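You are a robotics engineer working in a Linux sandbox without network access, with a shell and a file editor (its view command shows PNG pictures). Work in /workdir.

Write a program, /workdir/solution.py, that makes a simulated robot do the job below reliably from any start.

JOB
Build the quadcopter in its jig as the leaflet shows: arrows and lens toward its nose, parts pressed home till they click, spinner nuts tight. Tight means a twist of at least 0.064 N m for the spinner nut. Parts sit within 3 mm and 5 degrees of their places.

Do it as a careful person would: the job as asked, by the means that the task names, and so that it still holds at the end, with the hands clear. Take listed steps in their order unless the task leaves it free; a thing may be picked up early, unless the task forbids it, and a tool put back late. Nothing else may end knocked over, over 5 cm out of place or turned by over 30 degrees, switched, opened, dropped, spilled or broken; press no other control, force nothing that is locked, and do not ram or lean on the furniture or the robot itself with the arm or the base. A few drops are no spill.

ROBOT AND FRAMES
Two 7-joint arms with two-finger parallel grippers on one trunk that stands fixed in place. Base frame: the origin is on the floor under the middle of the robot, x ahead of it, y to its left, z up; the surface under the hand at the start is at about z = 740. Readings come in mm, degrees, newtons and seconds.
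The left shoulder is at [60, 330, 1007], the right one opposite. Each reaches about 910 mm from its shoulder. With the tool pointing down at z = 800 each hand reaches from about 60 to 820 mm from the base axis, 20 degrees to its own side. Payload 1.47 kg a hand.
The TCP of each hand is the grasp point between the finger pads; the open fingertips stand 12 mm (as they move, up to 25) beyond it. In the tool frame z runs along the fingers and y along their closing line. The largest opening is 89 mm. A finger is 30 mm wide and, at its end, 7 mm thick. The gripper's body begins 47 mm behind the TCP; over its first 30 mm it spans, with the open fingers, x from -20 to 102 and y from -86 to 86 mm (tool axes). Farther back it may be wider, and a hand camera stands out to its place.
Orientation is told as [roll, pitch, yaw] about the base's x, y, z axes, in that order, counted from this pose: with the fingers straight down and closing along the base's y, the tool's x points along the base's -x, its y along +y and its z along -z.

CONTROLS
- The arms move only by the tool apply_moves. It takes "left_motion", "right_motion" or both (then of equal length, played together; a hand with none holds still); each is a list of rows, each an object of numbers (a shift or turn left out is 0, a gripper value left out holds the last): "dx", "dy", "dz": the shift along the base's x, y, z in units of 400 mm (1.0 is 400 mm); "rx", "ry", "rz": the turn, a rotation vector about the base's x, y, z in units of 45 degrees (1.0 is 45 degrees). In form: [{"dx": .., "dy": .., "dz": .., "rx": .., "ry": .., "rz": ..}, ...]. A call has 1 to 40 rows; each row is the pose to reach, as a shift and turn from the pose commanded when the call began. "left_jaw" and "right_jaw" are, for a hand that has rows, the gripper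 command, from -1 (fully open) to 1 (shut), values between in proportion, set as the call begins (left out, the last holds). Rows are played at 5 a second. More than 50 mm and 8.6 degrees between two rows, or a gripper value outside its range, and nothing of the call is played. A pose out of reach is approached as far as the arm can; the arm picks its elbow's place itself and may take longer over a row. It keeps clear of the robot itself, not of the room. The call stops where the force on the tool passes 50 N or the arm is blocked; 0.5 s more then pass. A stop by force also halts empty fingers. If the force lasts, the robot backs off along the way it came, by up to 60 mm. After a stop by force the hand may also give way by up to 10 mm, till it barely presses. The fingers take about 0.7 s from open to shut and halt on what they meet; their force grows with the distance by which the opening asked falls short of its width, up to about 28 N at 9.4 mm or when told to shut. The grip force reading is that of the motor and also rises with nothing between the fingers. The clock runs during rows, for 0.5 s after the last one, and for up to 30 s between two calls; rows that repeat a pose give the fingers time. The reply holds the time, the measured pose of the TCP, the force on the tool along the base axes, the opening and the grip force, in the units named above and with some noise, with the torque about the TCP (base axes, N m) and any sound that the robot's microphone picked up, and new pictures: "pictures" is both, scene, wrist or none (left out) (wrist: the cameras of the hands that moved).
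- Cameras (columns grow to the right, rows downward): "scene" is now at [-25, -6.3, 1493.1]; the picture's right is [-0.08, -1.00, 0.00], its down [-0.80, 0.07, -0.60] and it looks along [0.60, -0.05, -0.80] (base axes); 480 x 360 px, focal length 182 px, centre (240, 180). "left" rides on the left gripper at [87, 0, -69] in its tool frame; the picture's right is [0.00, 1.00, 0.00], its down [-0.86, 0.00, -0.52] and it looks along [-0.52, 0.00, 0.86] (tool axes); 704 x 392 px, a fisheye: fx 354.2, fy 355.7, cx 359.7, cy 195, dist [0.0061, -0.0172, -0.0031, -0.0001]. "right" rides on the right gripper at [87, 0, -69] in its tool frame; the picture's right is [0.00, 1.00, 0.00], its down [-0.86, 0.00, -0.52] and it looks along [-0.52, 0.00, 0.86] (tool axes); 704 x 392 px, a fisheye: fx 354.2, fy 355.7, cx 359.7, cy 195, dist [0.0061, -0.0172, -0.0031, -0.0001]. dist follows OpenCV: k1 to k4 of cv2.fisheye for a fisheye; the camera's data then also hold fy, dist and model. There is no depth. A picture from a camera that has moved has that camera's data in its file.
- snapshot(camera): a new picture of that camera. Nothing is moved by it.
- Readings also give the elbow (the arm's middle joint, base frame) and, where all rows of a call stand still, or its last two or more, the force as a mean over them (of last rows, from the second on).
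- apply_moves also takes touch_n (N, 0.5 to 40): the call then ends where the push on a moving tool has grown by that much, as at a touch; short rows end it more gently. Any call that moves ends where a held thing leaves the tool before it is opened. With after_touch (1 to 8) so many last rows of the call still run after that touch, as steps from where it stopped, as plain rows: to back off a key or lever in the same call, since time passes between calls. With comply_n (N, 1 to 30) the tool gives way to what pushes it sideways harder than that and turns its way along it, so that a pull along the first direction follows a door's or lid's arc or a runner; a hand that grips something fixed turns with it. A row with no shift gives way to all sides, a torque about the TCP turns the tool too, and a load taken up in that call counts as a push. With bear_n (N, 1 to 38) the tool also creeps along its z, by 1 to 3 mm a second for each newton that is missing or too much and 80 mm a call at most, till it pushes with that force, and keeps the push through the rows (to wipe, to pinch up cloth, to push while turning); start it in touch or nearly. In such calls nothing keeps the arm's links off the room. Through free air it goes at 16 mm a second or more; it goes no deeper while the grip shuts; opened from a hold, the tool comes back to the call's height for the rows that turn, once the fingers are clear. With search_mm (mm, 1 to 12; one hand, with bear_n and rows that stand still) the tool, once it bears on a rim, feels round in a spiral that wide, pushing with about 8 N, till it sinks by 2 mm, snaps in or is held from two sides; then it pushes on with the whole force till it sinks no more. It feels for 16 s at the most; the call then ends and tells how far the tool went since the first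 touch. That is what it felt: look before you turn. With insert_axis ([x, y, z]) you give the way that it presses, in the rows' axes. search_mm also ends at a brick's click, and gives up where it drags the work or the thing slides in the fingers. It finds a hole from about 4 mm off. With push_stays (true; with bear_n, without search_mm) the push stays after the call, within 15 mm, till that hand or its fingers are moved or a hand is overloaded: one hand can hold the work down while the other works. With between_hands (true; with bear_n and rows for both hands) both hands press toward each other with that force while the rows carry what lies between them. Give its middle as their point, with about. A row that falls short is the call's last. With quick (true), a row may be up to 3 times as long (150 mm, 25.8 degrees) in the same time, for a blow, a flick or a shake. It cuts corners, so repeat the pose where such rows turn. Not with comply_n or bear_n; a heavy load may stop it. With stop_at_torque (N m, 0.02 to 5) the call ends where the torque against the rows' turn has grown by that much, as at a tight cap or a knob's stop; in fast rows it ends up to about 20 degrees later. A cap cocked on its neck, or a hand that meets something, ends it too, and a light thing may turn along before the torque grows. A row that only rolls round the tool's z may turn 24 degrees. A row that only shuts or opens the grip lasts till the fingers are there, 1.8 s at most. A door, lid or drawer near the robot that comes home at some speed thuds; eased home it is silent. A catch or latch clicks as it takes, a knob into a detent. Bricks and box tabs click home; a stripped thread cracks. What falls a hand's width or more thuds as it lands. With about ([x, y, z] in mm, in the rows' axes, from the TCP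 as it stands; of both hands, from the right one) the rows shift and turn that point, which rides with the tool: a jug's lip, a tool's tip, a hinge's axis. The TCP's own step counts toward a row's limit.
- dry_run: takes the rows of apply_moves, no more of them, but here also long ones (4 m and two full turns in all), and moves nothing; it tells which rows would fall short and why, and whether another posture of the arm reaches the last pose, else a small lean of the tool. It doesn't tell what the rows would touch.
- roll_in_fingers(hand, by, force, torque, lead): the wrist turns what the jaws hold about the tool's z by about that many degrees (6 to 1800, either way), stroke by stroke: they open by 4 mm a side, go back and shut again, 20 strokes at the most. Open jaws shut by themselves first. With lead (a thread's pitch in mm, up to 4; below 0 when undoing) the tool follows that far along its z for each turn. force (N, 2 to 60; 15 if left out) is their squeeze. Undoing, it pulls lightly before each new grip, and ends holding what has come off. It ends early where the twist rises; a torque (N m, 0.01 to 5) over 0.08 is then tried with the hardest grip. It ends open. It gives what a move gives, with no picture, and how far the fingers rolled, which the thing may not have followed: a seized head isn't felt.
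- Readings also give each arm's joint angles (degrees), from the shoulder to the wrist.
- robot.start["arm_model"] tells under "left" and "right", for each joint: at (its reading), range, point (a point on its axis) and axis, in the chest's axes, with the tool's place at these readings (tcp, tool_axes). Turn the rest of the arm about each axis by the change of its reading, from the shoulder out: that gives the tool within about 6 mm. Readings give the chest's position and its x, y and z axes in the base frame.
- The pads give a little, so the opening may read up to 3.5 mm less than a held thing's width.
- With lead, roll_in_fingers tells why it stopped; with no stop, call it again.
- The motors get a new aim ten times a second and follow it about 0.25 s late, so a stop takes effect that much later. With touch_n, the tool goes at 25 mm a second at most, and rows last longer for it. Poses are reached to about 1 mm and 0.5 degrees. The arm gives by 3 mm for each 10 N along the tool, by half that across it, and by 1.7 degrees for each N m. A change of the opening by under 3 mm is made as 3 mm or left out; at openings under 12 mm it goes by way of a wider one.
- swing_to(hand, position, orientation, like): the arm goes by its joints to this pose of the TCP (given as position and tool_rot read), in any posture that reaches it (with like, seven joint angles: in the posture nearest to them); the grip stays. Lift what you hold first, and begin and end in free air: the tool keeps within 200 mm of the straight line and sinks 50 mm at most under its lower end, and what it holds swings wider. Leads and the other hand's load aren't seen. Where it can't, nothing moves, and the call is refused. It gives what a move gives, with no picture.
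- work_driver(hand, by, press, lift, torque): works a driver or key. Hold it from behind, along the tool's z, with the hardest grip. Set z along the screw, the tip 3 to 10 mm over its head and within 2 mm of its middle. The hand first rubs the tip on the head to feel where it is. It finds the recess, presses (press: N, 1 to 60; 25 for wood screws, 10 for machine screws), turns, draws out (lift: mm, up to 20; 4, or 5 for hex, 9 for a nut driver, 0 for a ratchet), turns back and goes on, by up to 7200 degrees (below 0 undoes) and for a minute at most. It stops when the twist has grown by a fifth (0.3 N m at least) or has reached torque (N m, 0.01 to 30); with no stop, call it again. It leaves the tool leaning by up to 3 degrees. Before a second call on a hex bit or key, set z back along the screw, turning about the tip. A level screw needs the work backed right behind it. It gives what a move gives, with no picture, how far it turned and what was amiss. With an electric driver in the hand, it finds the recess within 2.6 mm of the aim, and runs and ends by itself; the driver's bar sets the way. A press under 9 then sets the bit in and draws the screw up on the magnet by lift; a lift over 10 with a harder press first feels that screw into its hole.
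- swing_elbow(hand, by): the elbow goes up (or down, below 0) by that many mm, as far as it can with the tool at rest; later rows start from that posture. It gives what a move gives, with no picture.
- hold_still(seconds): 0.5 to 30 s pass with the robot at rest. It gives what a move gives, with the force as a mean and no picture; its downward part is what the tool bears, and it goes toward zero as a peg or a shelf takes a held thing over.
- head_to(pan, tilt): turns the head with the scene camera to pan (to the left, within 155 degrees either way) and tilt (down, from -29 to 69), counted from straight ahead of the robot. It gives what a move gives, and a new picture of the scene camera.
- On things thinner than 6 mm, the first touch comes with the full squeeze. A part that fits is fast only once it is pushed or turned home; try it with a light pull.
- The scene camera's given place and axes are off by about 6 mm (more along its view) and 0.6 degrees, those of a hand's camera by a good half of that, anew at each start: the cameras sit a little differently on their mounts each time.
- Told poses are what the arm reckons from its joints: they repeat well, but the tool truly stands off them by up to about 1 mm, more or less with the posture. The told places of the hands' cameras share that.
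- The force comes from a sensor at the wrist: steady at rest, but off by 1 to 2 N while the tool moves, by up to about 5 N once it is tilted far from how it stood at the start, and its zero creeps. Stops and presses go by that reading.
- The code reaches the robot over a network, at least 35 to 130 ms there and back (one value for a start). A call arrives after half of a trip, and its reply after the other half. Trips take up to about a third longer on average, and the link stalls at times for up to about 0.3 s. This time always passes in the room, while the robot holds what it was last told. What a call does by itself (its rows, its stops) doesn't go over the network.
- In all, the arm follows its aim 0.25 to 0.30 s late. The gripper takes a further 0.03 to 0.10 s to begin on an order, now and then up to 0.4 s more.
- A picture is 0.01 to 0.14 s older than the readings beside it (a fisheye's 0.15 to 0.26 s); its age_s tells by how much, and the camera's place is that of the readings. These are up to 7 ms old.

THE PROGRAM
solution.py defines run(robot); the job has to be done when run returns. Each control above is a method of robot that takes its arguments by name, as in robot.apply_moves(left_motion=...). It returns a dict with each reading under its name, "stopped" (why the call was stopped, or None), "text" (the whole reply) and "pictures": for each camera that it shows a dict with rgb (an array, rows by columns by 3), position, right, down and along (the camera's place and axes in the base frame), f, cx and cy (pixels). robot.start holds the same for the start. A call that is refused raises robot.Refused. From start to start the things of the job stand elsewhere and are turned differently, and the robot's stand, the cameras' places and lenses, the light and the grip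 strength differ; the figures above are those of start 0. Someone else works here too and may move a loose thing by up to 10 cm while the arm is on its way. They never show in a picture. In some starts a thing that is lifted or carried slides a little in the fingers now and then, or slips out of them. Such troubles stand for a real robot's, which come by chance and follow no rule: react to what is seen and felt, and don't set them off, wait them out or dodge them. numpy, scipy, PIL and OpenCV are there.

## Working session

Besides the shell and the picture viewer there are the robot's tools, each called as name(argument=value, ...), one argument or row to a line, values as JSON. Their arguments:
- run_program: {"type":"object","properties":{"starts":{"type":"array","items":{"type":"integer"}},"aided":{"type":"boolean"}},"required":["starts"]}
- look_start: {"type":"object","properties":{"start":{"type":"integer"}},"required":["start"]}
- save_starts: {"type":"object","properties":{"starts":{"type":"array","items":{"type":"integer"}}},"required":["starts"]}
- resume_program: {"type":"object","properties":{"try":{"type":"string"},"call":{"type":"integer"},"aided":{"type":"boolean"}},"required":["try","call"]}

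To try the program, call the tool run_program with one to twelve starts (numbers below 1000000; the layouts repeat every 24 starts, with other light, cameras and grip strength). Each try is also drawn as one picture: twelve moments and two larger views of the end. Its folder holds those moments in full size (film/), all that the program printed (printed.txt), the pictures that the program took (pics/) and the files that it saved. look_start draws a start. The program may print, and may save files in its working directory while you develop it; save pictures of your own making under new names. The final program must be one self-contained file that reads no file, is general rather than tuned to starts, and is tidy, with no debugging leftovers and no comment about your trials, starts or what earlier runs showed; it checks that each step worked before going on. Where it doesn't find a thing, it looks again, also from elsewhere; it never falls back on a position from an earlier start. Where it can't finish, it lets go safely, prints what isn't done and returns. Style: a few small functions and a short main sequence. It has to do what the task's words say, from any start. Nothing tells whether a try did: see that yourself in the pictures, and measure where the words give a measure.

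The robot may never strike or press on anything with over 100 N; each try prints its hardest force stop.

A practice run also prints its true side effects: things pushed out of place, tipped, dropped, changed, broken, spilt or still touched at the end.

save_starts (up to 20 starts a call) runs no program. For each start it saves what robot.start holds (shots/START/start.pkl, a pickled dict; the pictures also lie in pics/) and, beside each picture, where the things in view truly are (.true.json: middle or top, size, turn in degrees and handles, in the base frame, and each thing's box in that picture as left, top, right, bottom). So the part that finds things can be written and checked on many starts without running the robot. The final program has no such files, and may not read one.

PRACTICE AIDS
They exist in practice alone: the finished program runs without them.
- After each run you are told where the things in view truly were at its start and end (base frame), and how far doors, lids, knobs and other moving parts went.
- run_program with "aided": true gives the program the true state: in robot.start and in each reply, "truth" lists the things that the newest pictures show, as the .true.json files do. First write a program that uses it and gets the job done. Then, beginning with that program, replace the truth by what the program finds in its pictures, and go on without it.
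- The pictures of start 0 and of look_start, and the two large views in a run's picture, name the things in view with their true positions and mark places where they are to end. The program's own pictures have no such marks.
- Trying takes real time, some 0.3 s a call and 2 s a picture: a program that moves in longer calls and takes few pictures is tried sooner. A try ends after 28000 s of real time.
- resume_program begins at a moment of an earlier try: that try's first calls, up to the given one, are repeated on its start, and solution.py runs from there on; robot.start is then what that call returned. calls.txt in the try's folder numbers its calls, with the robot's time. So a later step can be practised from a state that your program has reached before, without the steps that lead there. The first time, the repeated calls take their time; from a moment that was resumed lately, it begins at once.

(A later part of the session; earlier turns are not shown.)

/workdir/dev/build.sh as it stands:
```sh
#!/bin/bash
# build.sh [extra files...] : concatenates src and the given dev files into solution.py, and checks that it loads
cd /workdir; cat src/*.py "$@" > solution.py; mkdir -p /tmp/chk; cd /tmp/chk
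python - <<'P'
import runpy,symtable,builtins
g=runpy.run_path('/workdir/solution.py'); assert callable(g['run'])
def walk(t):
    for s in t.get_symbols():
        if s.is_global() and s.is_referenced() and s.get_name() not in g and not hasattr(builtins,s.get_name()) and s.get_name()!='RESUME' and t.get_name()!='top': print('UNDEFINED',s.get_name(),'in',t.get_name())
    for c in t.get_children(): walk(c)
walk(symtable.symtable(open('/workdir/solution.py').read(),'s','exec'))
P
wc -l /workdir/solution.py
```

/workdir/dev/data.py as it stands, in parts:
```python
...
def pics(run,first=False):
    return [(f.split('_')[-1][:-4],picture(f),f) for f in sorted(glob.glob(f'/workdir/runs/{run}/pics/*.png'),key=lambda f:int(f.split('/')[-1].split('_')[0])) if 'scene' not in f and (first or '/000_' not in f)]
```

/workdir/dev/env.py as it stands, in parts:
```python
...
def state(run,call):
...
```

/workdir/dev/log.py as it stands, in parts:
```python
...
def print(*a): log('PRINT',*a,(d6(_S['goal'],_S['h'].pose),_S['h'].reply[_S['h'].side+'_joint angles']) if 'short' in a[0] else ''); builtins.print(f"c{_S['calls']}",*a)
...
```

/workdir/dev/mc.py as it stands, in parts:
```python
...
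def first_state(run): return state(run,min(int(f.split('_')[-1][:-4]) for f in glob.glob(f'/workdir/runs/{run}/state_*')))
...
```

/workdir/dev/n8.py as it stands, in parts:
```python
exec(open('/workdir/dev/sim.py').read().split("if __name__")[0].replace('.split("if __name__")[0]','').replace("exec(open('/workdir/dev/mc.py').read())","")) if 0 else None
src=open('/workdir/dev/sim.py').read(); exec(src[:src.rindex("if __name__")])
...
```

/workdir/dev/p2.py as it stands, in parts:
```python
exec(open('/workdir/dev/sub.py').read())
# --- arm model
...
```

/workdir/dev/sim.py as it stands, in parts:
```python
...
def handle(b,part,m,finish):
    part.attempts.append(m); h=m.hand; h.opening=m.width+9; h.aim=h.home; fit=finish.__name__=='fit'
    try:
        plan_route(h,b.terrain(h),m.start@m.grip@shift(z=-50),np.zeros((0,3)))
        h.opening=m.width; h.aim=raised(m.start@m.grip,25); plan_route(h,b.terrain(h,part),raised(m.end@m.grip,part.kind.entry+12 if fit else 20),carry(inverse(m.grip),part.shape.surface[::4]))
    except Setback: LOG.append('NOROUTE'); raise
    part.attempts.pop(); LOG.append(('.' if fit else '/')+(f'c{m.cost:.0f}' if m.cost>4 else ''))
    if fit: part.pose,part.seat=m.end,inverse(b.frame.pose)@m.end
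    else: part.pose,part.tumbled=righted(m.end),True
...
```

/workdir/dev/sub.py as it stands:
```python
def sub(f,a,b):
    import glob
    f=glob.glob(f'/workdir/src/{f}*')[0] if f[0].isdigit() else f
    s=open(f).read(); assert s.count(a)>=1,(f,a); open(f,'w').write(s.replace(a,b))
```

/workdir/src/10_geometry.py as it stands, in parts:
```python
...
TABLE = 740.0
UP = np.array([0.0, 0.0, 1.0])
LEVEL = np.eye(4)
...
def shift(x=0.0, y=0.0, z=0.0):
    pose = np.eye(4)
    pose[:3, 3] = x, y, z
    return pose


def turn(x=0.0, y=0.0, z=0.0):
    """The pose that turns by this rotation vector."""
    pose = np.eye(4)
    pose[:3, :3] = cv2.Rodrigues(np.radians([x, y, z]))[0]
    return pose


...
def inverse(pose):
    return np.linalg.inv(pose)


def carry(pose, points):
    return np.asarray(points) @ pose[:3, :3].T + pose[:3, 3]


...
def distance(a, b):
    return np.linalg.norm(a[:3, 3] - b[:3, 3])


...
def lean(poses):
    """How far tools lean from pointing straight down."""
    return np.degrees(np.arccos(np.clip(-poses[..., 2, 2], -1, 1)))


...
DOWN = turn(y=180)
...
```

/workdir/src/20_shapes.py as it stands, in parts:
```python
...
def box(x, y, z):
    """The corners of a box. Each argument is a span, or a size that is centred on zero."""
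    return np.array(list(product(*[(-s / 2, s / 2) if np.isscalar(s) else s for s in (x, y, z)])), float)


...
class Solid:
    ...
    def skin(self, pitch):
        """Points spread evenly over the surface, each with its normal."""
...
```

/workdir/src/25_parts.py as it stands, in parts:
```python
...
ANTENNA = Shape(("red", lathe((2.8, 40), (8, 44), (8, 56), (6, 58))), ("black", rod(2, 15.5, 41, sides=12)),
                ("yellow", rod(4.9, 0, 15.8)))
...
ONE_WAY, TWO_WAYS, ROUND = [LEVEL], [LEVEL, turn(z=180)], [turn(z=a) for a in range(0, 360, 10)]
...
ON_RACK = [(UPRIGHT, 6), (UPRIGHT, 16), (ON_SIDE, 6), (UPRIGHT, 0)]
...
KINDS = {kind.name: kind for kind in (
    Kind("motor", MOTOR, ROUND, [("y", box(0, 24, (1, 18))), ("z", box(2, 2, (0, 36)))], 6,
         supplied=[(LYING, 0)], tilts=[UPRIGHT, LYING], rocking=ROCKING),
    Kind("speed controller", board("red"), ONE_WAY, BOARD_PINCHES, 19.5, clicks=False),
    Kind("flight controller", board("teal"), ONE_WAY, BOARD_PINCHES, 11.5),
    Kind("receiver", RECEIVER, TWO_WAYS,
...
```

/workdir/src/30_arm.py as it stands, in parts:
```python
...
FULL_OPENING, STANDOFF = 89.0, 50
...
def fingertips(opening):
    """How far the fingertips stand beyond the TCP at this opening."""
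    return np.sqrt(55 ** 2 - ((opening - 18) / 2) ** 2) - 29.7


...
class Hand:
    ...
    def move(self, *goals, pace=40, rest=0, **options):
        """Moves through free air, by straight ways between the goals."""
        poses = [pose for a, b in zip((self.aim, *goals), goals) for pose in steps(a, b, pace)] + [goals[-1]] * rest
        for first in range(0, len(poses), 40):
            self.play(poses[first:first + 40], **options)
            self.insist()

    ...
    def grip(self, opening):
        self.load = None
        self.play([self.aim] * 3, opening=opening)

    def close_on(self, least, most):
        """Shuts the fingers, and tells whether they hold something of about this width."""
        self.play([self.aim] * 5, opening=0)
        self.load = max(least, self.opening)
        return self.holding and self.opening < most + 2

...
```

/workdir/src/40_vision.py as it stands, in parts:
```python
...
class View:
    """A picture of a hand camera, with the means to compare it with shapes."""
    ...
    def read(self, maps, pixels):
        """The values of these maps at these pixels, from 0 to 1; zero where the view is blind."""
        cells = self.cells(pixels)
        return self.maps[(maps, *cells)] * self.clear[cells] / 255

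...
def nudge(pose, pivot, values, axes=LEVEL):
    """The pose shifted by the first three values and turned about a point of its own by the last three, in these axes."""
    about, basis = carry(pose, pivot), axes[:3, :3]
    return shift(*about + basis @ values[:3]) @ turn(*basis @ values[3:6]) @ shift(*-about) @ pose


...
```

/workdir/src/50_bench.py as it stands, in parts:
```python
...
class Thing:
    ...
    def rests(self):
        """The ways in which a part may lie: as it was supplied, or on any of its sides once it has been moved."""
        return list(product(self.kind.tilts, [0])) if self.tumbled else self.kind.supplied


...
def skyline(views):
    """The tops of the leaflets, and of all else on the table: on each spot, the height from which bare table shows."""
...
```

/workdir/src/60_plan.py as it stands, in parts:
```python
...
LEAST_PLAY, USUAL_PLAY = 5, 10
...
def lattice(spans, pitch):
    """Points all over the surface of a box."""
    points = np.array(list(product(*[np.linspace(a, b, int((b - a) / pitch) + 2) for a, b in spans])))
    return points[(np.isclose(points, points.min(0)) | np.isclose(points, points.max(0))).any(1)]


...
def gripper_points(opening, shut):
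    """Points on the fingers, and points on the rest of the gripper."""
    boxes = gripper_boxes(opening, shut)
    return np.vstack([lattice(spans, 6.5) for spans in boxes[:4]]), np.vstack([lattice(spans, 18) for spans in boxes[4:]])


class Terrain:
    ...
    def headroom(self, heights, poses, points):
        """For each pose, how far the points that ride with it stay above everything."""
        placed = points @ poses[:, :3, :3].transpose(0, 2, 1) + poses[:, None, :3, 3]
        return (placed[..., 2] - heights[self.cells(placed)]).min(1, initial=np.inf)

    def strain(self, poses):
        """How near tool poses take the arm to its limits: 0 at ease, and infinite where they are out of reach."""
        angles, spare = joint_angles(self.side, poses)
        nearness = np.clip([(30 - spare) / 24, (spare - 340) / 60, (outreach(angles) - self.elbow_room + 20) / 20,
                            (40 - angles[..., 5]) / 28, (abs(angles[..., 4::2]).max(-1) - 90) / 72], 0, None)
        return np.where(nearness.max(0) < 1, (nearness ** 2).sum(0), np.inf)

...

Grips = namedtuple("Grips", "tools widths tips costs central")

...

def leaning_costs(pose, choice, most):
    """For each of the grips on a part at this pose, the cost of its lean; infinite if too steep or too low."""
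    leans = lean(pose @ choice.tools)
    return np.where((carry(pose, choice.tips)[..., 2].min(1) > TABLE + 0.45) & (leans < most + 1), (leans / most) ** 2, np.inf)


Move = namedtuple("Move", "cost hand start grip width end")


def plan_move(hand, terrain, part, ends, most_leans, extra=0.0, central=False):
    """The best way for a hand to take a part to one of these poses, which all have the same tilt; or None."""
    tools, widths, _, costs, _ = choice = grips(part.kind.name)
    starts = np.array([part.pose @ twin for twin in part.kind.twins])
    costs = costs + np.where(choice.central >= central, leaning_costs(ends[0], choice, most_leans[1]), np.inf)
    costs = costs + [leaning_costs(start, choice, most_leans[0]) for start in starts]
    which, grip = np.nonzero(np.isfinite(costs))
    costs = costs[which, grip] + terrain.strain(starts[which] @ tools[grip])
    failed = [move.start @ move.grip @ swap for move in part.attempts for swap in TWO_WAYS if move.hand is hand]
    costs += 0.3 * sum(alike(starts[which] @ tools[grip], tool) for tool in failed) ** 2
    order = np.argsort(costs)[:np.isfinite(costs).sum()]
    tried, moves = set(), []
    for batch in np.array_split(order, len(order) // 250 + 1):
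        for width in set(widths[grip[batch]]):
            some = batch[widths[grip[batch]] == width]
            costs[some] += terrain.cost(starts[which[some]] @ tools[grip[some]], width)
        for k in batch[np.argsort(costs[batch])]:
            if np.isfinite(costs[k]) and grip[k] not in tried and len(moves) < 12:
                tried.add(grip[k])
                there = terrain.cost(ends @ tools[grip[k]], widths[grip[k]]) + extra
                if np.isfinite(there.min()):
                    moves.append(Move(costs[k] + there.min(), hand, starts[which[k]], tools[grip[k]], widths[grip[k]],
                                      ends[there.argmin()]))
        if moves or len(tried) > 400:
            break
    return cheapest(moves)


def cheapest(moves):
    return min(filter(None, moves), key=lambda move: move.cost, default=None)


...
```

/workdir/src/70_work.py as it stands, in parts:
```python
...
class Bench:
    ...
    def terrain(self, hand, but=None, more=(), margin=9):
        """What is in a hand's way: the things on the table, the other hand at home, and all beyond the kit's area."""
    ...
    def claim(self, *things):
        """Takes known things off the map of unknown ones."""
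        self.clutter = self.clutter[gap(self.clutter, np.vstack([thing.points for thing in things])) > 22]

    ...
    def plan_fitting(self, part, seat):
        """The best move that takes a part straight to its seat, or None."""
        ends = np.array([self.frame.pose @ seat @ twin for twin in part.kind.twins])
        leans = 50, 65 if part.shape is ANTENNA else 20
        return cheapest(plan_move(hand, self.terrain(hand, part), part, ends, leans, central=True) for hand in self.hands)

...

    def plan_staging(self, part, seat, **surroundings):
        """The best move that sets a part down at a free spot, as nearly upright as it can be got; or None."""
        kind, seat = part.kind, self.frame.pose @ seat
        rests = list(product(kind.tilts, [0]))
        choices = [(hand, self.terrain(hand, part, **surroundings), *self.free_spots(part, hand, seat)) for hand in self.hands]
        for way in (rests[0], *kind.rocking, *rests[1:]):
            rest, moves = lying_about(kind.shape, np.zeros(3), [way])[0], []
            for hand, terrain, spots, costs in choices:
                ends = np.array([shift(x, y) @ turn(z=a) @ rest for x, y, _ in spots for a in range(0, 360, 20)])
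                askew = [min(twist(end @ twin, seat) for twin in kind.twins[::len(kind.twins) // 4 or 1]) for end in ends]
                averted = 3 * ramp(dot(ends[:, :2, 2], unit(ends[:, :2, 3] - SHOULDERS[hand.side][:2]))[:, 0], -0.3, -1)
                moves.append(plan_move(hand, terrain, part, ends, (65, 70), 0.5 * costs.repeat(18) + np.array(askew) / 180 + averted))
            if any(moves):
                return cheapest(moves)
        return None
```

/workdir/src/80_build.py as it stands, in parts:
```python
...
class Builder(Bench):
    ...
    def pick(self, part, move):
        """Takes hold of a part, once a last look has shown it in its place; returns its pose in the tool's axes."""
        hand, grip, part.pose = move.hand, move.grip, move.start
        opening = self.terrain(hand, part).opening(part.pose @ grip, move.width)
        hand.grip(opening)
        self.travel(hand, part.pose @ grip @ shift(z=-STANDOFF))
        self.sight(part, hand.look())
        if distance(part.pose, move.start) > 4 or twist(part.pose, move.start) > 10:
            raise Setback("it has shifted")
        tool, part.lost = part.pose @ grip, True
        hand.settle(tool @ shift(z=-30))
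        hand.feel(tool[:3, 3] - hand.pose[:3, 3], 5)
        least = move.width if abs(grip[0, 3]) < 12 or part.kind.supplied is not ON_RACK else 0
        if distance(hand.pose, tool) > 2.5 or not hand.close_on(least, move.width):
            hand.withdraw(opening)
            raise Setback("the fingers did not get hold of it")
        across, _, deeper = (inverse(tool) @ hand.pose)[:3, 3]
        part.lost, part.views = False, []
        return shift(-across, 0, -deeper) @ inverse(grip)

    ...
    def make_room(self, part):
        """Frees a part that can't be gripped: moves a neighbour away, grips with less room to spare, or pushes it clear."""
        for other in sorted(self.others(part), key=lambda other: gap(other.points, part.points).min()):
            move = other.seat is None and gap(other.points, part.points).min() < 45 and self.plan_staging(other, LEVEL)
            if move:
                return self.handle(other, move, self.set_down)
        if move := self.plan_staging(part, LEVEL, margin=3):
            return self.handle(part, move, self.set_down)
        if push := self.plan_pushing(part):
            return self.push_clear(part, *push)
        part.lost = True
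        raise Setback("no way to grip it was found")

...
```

```bash
cd /workdir; cp -r src /tmp/src_bak1; cat > /tmp/e.py <<'E'
exec(open('/workdir/dev/sub.py').read())
s=open('/workdir/src/60_plan.py').read()
a=s.index('Grips = namedtuple'); b=s.index('def leaning_costs')
s=s[:a]+'''Grips = namedtuple("Grips", "tools widths tips costs firm")


@cache
def grips(name, skew):
    """The ways to hold a kind of part: tool poses in its axes, the corners of the fingertips, and how poor each is.

    A skew grip meets the part's faces at that angle, and turns the part as the fingers shut.
    """
    kind, rows = KINDS[name], []
    tilts = sorted({*range(-180, 180, 10), *range(-25, 26, 10)})
    skews = [turn(**{axis: a}) for axis in "xz" for a in (skew, -skew)] if skew else ONE_WAY
    for rank, (axis, corners) in enumerate(kind.pinches):
        least, middle = np.ptp(corners[:, "xyz".index(axis)]), corners.mean(0)
        face = lattice(zip(corners.min(0), corners.max(0)), 4)
        closing = {"y": LEVEL, "x": turn(z=90), "z": turn(x=90)}[axis]
        for askew, tilt, side in product(skews, tilts, ONE_WAY if kind.twins is ROUND else TWO_WAYS):
            toward = shift(*middle) @ closing @ askew @ side @ turn(y=tilt) @ DOWN
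            (x, _, z), skin = carry(inverse(toward), face).T, carry(inverse(toward), kind.shape.surface)
            for across in 0, -5, 5, -8, 8, -11, 11:
                width = 2 * np.ceil(abs(skin[abs(skin[:, 0] - across) < 16.5, 1]).max()) if skew else least
                for depth in (-3, 0, 2, 4, 7) if skew else (-3, -2, 0, 1, 2, 3, 4, 5, 7, 9):
                    within = np.clip(np.minimum(15 - abs(x - across), depth - z), 0, 4) / 4
                    share, tips = within.mean(), toward @ shift(across, 0, depth)
                    if within.max() > 0.7 and share > 0.05 and width < FULL_OPENING - USUAL_PLAY:
                        rows.append((tips @ shift(z=-fingertips(least)), width,
                                     carry(tips, box(30.6, width + LEAST_PLAY + 14, 0)),
                                     0.3 * rank + 2 * (1 - share) ** 2 + (0.12 / share) ** 2 + (across / 14) ** 2,
                                     abs(middle[0]) < 10 and not skew))
    return Grips(*map(np.array, zip(*rows)))


'''+s[b:]
open('/workdir/src/60_plan.py','w').write(s)
sub('60','"cost hand start grip width end"','"cost hand start grip width firm end"')
sub('60','def plan_move(hand, terrain, part, ends, most_leans, extra=0.0, central=False):','def plan_move(hand, terrain, part, ends, most_leans, extra=0.0, firmly=False, skew=0):')
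sub('60','tools, widths, _, costs, _ = choice = grips(part.kind.name)','tools, widths, _, costs, firm = choice = grips(part.kind.name, skew)')
sub('60','choice.central >= central','firm >= firmly')
sub('60','''widths[grip[k]],
                                      ends[there.argmin()]))''','''widths[grip[k]],
                                      firm[grip[k]], ends[there.argmin()]))''')
sub('70','central=True','firmly=True')
sub('70','def plan_staging(self, part, seat, **surroundings):','def plan_staging(self, part, seat, skew=0, **surroundings):')
sub('70','''        for way in (rests[0], *kind.rocking, *rests[1:]):''','''        for way in [(shift(*-part.pose[:3, 3]) @ part.pose, 0)] if skew else (rests[0], *kind.rocking, *rests[1:]):''')
sub('70','''                moves.append(plan_move(hand, terrain, part, ends, (65, 70), 0.5 * costs.repeat(18) + np.array(askew) / 180 + averted))''',
'''                extra = 0.5 * costs.repeat(18) + np.array(askew) / 180 + averted
                moves.append(plan_move(hand, terrain, part, ends, (65, 70), extra, skew=skew))''')
sub('80','''        least = move.width if abs(grip[0, 3]) < 12 or part.kind.supplied is not ON_RACK else 0
        if distance(hand.pose, tool) > 2.5 or not hand.close_on(least, move.width):''','''        if distance(hand.pose, tool) > 2.5 or not hand.close_on(move.width * move.firm, move.width):''')
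sub('80','''        if move := self.plan_staging(part, LEVEL, margin=3):
            return self.handle(part, move, self.set_down)
''','''        for skew, margin in (0, 3), (15, 9), (30, 9), (15, 3), (30, 3), (45, 3):
            if move := self.plan_staging(part, LEVEL, skew, margin=margin):
                return self.handle(part, move, self.set_down)
''')
sub('dev/sim.py',"LOG.append(('.' if fit else '/')","LOG.append(('.' if fit else '/' if m.firm else '~')")
E
python /tmp/e.py; cat > dev/o4.py <<'E'
exec(open('/workdir/dev/n8.py').read().split("J=[")[0])
for run,c,xy in (('044_start63',460,(842,-411)),):
    b=state(run,c); H={h.side:h for h in b.hands}
    b.leaflets,b.clutter=skyline([View(H[s],p,89) for s,p,f in pics(run)[:14]]); b.claim(*b.fixtures,*first_state(run).parts)
    part=min(b.parts,key=lambda p:np.linalg.norm(p.middle[:2]-xy))
    for skew,margin in (0,3),(15,9),(30,9),(15,3),(30,3),(45,3):
        t=time.time(); m=b.plan_staging(part,LEVEL,skew,margin=margin); print(skew,margin,len(grips('antenna',skew).tools),f'{time.time()-t:.1f}s',m and (m.cost,m.width,lean(m.start@m.grip),carry(m.grip,fingertips(m.width)*UP),(m.start@m.grip)[:3,1:3].T))
E
python dev/o4.py
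```

```text
0 3 6842 0.3s None
15 9 15252 0.7s None
30 9 15752 0.7s None
15 3 15252 0.3s None
30 3 15752 0.3s None
45 3 14376 0.7s None
```

```bash
cd /workdir; cat >> dev/o4.py <<'E'
def why(b,part,skew,margin):
    ch=grips(part.kind.name,skew); starts=np.array([part.pose@t for t in part.kind.twins])
    for h in b.hands[1:]:
        T=b.terrain(h,part,margin=margin); c=np.array([leaning_costs(s,ch,65) for s in starts]); w,g=np.nonzero(np.isfinite(c)); P=starts[w]@ch.tools[g]
        ok=np.isfinite(T.strain(P)); ok2=ok&np.isfinite(T.strain(P@shift(z=-50))); print(f'  {h.side} grips {len(P)} reach {ok.sum()} standoff {ok2.sum()}')
        P,W=P[ok2],ch.widths[g][ok2]
        for wd in sorted(set(W)):
            fin,body=gripper_points(wd+5,wd+3); Q=P[W==wd]; hb,hn,hf=T.headroom(T.wide,Q,body),T.headroom(T.narrow,Q,body),T.headroom(T.narrow,Q,fin)
            print(f' | w{wd} n{len(Q)} lean {lean(Q).min():.0f}-{lean(Q).max():.0f} body {hb.max():.0f} narrow {hn.max():.0f} fingers {hf.max():.1f} both {((hb>6)&(hf>.45)).sum()}')
for skew in 15,30,45: why(b,part,skew,3)
p0=part.pose
for k in -40,-30,-20:
    part.pose=nudge(p0,part.shape.middle,(0,0,0,0,0,k)); m=b.plan_staging(part,LEVEL,margin=3); print(k,m.width,lean(m.start@m.grip),carry(m.grip,fingertips(m.width)*UP),(m.start@m.grip)[:3,:3].T)
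E
python dev/o4.py
```

```text
0 3 6842 0.4s None
15 9 15252 0.8s None
30 9 15752 0.8s None
15 3 15252 0.3s None
30 3 15752 0.3s None
45 3 14376 0.8s None
  right grips 6178 reach 518 standoff 494
 | w16.0 n12 lean 20-28 body -26 narrow -26 fingers -117.7 both 0
 | w18.0 n4 lean 46-46 body 6 narrow 6 fingers -102.2 both 0
 | w20.0 n16 lean 28-64 body 25 narrow 25 fingers -78.5 both 0
 | w60.0 n462 lean 19-65 body -36 narrow -36 fingers -100.2 both 0
  right grips 4484 reach 377 standoff 369
 | w16.0 n60 lean 20-57 body 15 narrow 15 fingers -88.1 both 0
 | w18.0 n4 lean 39-39 body -8 narrow -8 fingers -102.6 both 0
 | w20.0 n36 lean 20-63 body -15 narrow -9 fingers -93.3 both 0
 | w22.0 n8 lean 44-53 body -13 narrow -8 fingers -88.4 both 0
 | w26.0 n6 lean 53-63 body -7 narrow -1 fingers -83.5 both 0
 | w56.0 n22 lean 17-38 body -30 narrow -30 fingers -86.9 both 0
 | w58.0 n233 lean 17-64 body -21 narrow -18 fingers -81.1 both 0
  right grips 4206 reach 334 standoff 334
 | w10.0 n20 lean 16-20 body 34 narrow 34 fingers 1.3 both 4
 | w16.0 n106 lean 20-42 body -12 narrow 7 fingers -84.3 both 0
 | w18.0 n44 lean 26-46 body 8 narrow 23 fingers -94.8 both 0
 | w20.0 n8 lean 20-40 body -42 narrow -39 fingers -110.6 both 0
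 | w22.0 n12 lean 20-50 body -32 narrow -32 fingers -100.9 both 0
 | w24.0 n10 lean 30-60 body -24 narrow -24 fingers -99.2 both 0
 | w26.0 n4 lean 33-40 body -40 narrow -40 fingers -103.6 both 0
 | w28.0 n6 lean 43-50 body -25 narrow -23 fingers -97.3 both 0
 | w30.0 n4 lean 20-23 body -54 narrow -54 fingers -108.5 both 0
 | w32.0 n6 lean 33-63 body -22 narrow -22 fingers -96.0 both 0
 | w34.0 n2 lean 53-53 body -20 narrow -20 fingers -91.9 both 0
 | w40.0 n2 lean 23-23 body -45 narrow -45 fingers -99.7 both 0
 | w48.0 n9 lean 18-47 body -16 narrow -16 fingers -80.7 both 0
 | w50.0 n99 lean 20-63 body -14 narrow -14 fingers -72.8 both 0
 | w56.0 n2 lean 63-63 body -13 narrow -7 fingers -78.7 both 0
-40 9.8 24.00000014099509 [-0.86  0.   16.2 ] [[-0.8  -0.44 -0.41]
 [-0.48  0.88  0.  ]
 [ 0.36  0.19 -0.91]]
-30 9.8 34.000000140995105 [-2.9   0.   19.03] [[-0.65 -0.52 -0.56]
 [-0.62  0.78  0.  ]
 [ 0.44  0.35 -0.83]]
-20 9.8 34.000000140995105 [-2.9   0.   19.03] [[-0.55 -0.62 -0.56]
 [-0.75  0.66  0.  ]
 [ 0.37  0.42 -0.83]]
```

```bash
cd /workdir; cat > /tmp/e.py <<'E'
exec(open('/workdir/dev/sub.py').read())
sub('60',"for depth in (-3, 0, 2, 4, 7) if skew else (-3, -2, 0, 1, 2, 3, 4, 5, 7, 9):","for depth in -3, -2, 0, 1, 2, 3, 4, 5, 7, 9:")
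E
python /tmp/e.py; cat >> dev/o4.py <<'E'
part.pose=nudge(p0,part.shape.middle,(0,0,0,0,0,-30)); m=b.plan_staging(part,LEVEL,margin=3); part.pose=p0
ch=grips('antenna',30); R=(m.start@m.grip)[:3,:3]
for t in part.kind.twins:
    P=part.pose@t@ch.tools; k=np.flatnonzero(((P[:,:3,:3]*R).sum((1,2))>2.97)&(np.linalg.norm(P[:,:2,3]-(m.start@m.grip)[:2,3],axis=1)<25))
    if len(k): z=carry(part.pose@t,ch.tips[k])[...,2].min(1)-TABLE; print(len(k),sorted(zip(z.round(1),ch.widths[k]))[-4:])
E
python dev/o4.py | grep -v '^ |'
```

```text
0 3 6842 0.4s None
15 9 31260 1.4s None
30 9 32070 1.4s None
15 3 31260 0.6s None
30 3 32070 0.6s None
45 3 29280 1.4s None
  right grips 11668 reach 905 standoff 854
  right grips 8576 reach 719 standoff 699
  right grips 8030 reach 617 standoff 617
-40 9.8 24.00000014099509 [-0.86  0.   16.2 ] [[-0.8  -0.44 -0.41]
 [-0.48  0.88  0.  ]
 [ 0.36  0.19 -0.91]]
-30 9.8 34.000000140995105 [-2.9   0.   19.03] [[-0.65 -0.52 -0.56]
 [-0.62  0.78  0.  ]
 [ 0.44  0.35 -0.83]]
-20 9.8 34.000000140995105 [-2.9   0.   19.03] [[-0.55 -0.62 -0.56]
 [-0.75  0.66  0.  ]
 [ 0.37  0.42 -0.83]]
142 [(-0.9, 58.0), (-0.8, 30.0), (-0.7, 56.0), (-0.6, 52.0)]
114 [(-3.8, 56.0), (-3.4, 54.0), (-3.2, 32.0), (-3.0, 38.0)]
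```

```bash
cd /workdir; cat > /tmp/e.py <<'E'
exec(open('/workdir/dev/sub.py').read())
s=open('/workdir/src/60_plan.py').read()
a=s.index('            (x, _, z), skin ='); b=s.index('    return Grips(')
s=s[:a]+'''            (x, _, z), (u, v, w) = (carry(inverse(toward), points).T for points in (face, kind.shape.surface))
            for across, depth in product((0, -5, 5, -8, 8, -11, 11), (-3, -2, 0, 1, 2, 3, 4, 5, 7, 9)):
                within = np.clip(np.minimum(15 - abs(x - across), depth - z), 0, 4) / 4
                if within.max() > 0.7 and (share := within.mean()) > 0.05:
                    tips, between = toward @ shift(across, 0, depth), (abs(u - across) < 16.5) & (w < depth + 3)
                    width = min(2 * np.ceil(abs(v[between]).max(initial=0)), 78) if skew else least
                    rows.append((tips @ shift(z=-fingertips(least)), width, carry(tips, box(30.6, width + LEAST_PLAY + 14, 0)),
                                 0.3 * rank + 2 * (1 - share) ** 2 + (0.12 / share) ** 2 + (across / 14) ** 2,
                                 abs(middle[0]) < 10 and not skew))
'''+s[b:]
open('/workdir/src/60_plan.py','w').write(s)
E
python /tmp/e.py; python dev/o4.py | grep -v '^ |'
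```

```text
0 3 6842 0.4s None
15 9 31260 1.6s None
30 9 32070 1.7s None
15 3 31260 0.6s None
30 3 32070 0.6s None
45 3 32344 1.8s None
  right grips 11744 reach 909 standoff 856
  right grips 8794 reach 721 standoff 701
  right grips 8550 reach 635 standoff 635
-40 9.8 24.00000014099509 [-0.86  0.   16.2 ] [[-0.8  -0.44 -0.41]
 [-0.48  0.88  0.  ]
 [ 0.36  0.19 -0.91]]
-30 9.8 34.000000140995105 [-2.9   0.   19.03] [[-0.65 -0.52 -0.56]
 [-0.62  0.78  0.  ]
 [ 0.44  0.35 -0.83]]
-20 9.8 34.000000140995105 [-2.9   0.   19.03] [[-0.55 -0.62 -0.56]
 [-0.75  0.66  0.  ]
 [ 0.37  0.42 -0.83]]
142 [(-0.3, 18.0), (-0.2, 18.0), (-0.1, 20.0), (-0.0, 18.0)]
114 [(-2.6, 22.0), (-2.2, 24.0), (-2.0, 18.0), (-1.8, 20.0)]
```

```bash
cd /workdir; cat > /tmp/e.py <<'E'
exec(open('/workdir/dev/sub.py').read())
s=open('/workdir/src/60_plan.py').read()
a=s.index('Grips = namedtuple'); b=s.index('def leaning_costs')
s=s[:a]+'''Grips = namedtuple("Grips", "tools widths tips costs firm")


def grip_at(tips, width, cost, firm):
    """One row of a table of grips, from the pose of the point between the fingertips."""
    return tips @ shift(z=-fingertips(width)), width, carry(tips, box(30.6, width + LEAST_PLAY + 14, 0)), cost, firm


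@cache
def grips(name):
    """The ways to hold a kind of part: tool poses in its axes, the corners of the fingertips, and how poor each is."""
    kind, rows = KINDS[name], []
    tilts = sorted({*range(-180, 180, 10), *range(-25, 26, 10)})
    for rank, (axis, corners) in enumerate(kind.pinches):
        width, middle = np.ptp(corners[:, "xyz".index(axis)]), corners.mean(0)
        face = lattice(zip(corners.min(0), corners.max(0)), 4)
        closing = {"y": LEVEL, "x": turn(z=90), "z": turn(x=90)}[axis]
        for tilt, side in product(tilts, ONE_WAY if kind.twins is ROUND else TWO_WAYS):
            toward = shift(*middle) @ closing @ side @ turn(y=tilt) @ DOWN
            x, _, z = carry(inverse(toward), face).T
            for across, depth in product((0, -5, 5, -8, 8, -11, 11), (-3, -2, 0, 1, 2, 3, 4, 5, 7, 9)):
                within = np.clip(np.minimum(15 - abs(x - across), depth - z), 0, 4) / 4
                if within.max() > 0.7 and (share := within.mean()) > 0.05:
                    cost = 0.3 * rank + 2 * (1 - share) ** 2 + (0.12 / share) ** 2 + (across / 14) ** 2
                    rows.append(grip_at(toward @ shift(across, 0, depth), width, cost, abs(middle[0]) < 10))
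    return Grips(*map(np.array, zip(*rows)))


def rough_grips(part):
    """More ways to hold a part just as it lies: askew to its faces, so that it turns as the fingers shut."""
    rows, points = [], part.points
    middles = {tuple(corners.mean(0)) for _, corners in part.kind.pinches}
    for middle, yaw, tilt, across in product(middles, range(0, 360, 10), range(-60, 61, 10), (0, -6, 6, -11, 11)):
        tips = shift(*carry(part.pose, middle)) @ turn(z=yaw) @ turn(y=tilt) @ DOWN @ shift(across)
        depth = min(7, (carry(tips, box(30.6, 0, 0))[:, 2].min() - points[:, 2].min() - 0.7) / -tips[2, 2])
        x, y, z = carry(inverse(tips), points).T
        between = y[(abs(x) < 16.5) & (z < depth + 3)]
        if depth > 1.5 and np.ptp(between) < FULL_OPENING - USUAL_PLAY - 2:
            tips = inverse(part.pose) @ tips @ shift(0, (between.min() + between.max()) / 2, depth)
            width = 2 * np.ceil(np.ptp(between) / 2)
            rows.append(grip_at(tips, width, width / 8 + 3 / depth + (across / 14) ** 2, False))
    return Grips(*map(np.array, zip(*rows)))


'''+s[b:]
open('/workdir/src/60_plan.py','w').write(s)
sub('60','def plan_move(hand, terrain, part, ends, most_leans, extra=0.0, firmly=False, skew=0):','def plan_move(hand, terrain, part, choice, ends, most_leans, extra=0.0, firmly=False):')
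sub('60','tools, widths, _, costs, firm = choice = grips(part.kind.name, skew)','tools, widths, _, costs, firm = choice')
sub('70','''        leans = 50, 65 if part.shape is ANTENNA else 20
        return cheapest(plan_move(hand, self.terrain(hand, part), part, ends, leans, firmly=True) for hand in self.hands)''',
'''        choice, leans = grips(part.kind.name), (50, 65 if part.shape is ANTENNA else 20)
        return cheapest(plan_move(hand, self.terrain(hand, part), part, choice, ends, leans, firmly=True) for hand in self.hands)''')
sub('70','def plan_staging(self, part, seat, skew=0, **surroundings):','def plan_staging(self, part, seat, roughly=False, **surroundings):')
sub('70','''        rests = list(product(kind.tilts, [0]))
        choices''','''        rests = list(product(kind.tilts, [0]))
        choice, ways = grips(kind.name), (rests[0], *kind.rocking, *rests[1:])
        if roughly:
            choice, ways = rough_grips(part), [(shift(*-part.pose[:3, 3]) @ part.pose, 0)]
        choices''')
sub('70','''        for way in [(shift(*-part.pose[:3, 3]) @ part.pose, 0)] if skew else (rests[0], *kind.rocking, *rests[1:]):''','''        for way in ways:''')
sub('70','plan_move(hand, terrain, part, ends, (65, 70), extra, skew=skew)','plan_move(hand, terrain, part, choice, ends, (65, 70), extra)')
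sub('80','''        for skew, margin in (0, 3), (15, 9), (30, 9), (15, 3), (30, 3), (45, 3):
            if move := self.plan_staging(part, LEVEL, skew, margin=margin):''','''        for roughly, margin in (False, 3), (True, 9), (True, 3):
            if move := self.plan_staging(part, LEVEL, roughly, margin=margin):''')
E
python /tmp/e.py; cat > dev/o4.py <<'E'
exec(open('/workdir/dev/n8.py').read().split("J=[")[0])
for run,c,xy in (('044_start63',460,(842,-411)),):
    b=state(run,c); H={h.side:h for h in b.hands}
    b.leaflets,b.clutter=skyline([View(H[s],p,89) for s,p,f in pics(run)[:14]]); b.claim(*b.fixtures,*first_state(run).parts)
    part=min(b.parts,key=lambda p:np.linalg.norm(p.middle[:2]-xy))
    for skew,margin in (0,3),(1,9),(1,3):
        t=time.time(); m=b.plan_staging(part,LEVEL,skew,margin=margin); print(skew,margin,len(rough_grips(part).tools),f'{time.time()-t:.1f}s',m and (m.cost,m.width,lean(m.start@m.grip),carry(m.grip,fingertips(m.width)*UP),(m.start@m.grip)[:3,1:3].T,m.end[:3,3]))
E
python dev/o4.py; python dev/sim.py only "[(11, 9, 'antenna', 12), (18, 16, 'receiver', 58), (15, 8, 'puck', 85), (19, 3, 'battery', 94), (5, 3, 'nut', 103), (17, 15, 'antenna', 132), (21, 6, 'battery', 134), (21, 6, 'battery', 142), (10, 4, 'receiver', 146), (18, 16, 'camera', 147), (18, 16, 'motor', 152)]"
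```

```text
0 3 3060 0.8s None
1 9 3060 1.1s (6.727778755004385, 18.0, 40.00000000000001, array([-4.49, -4.85, 17.15]), array([[ 0.64, -0.77,  0.  ],
       [ 0.49,  0.41, -0.77]]), array([431.7 ,  14.5 , 744.91]))
1 3 3060 1.1s (6.727778755004385, 18.0, 40.00000000000001, array([-4.49, -4.85, 17.15]), array([[ 0.64, -0.77,  0.  ],
       [ 0.49,  0.41, -0.77]]), array([431.7 ,  14.5 , 744.91]))
False (18, 16, 'receiver', 58) [ 871. -213.] [ 256. -283.] PUSH0LOSTLOSTLOSTLOST
False (15, 8, 'puck', 85) [ 842. -412.] [ 228. -332.] LOSTLOSTLOSTLOSTLOST
False (10, 4, 'receiver', 146) [816. 239.] [201. 218.] //////
False (18, 16, 'camera', 147) [ 871. -213.] [ 256. -283.] NOROUTE/c5PUSH0LOSTLOST
True (18, 16, 'motor', 152) [ 871. -213.] [ 256. -283.] NOROUTE/c5~c9/.
53 11 7 [(18, 16, 'receiver', 58), (15, 8, 'puck', 85), (10, 4, 'receiver', 146), (18, 16, 'camera', 147)]
```

```bash
cd /workdir; dev/build.sh dev/log.py
```

```text
1898 /workdir/solution.py
```

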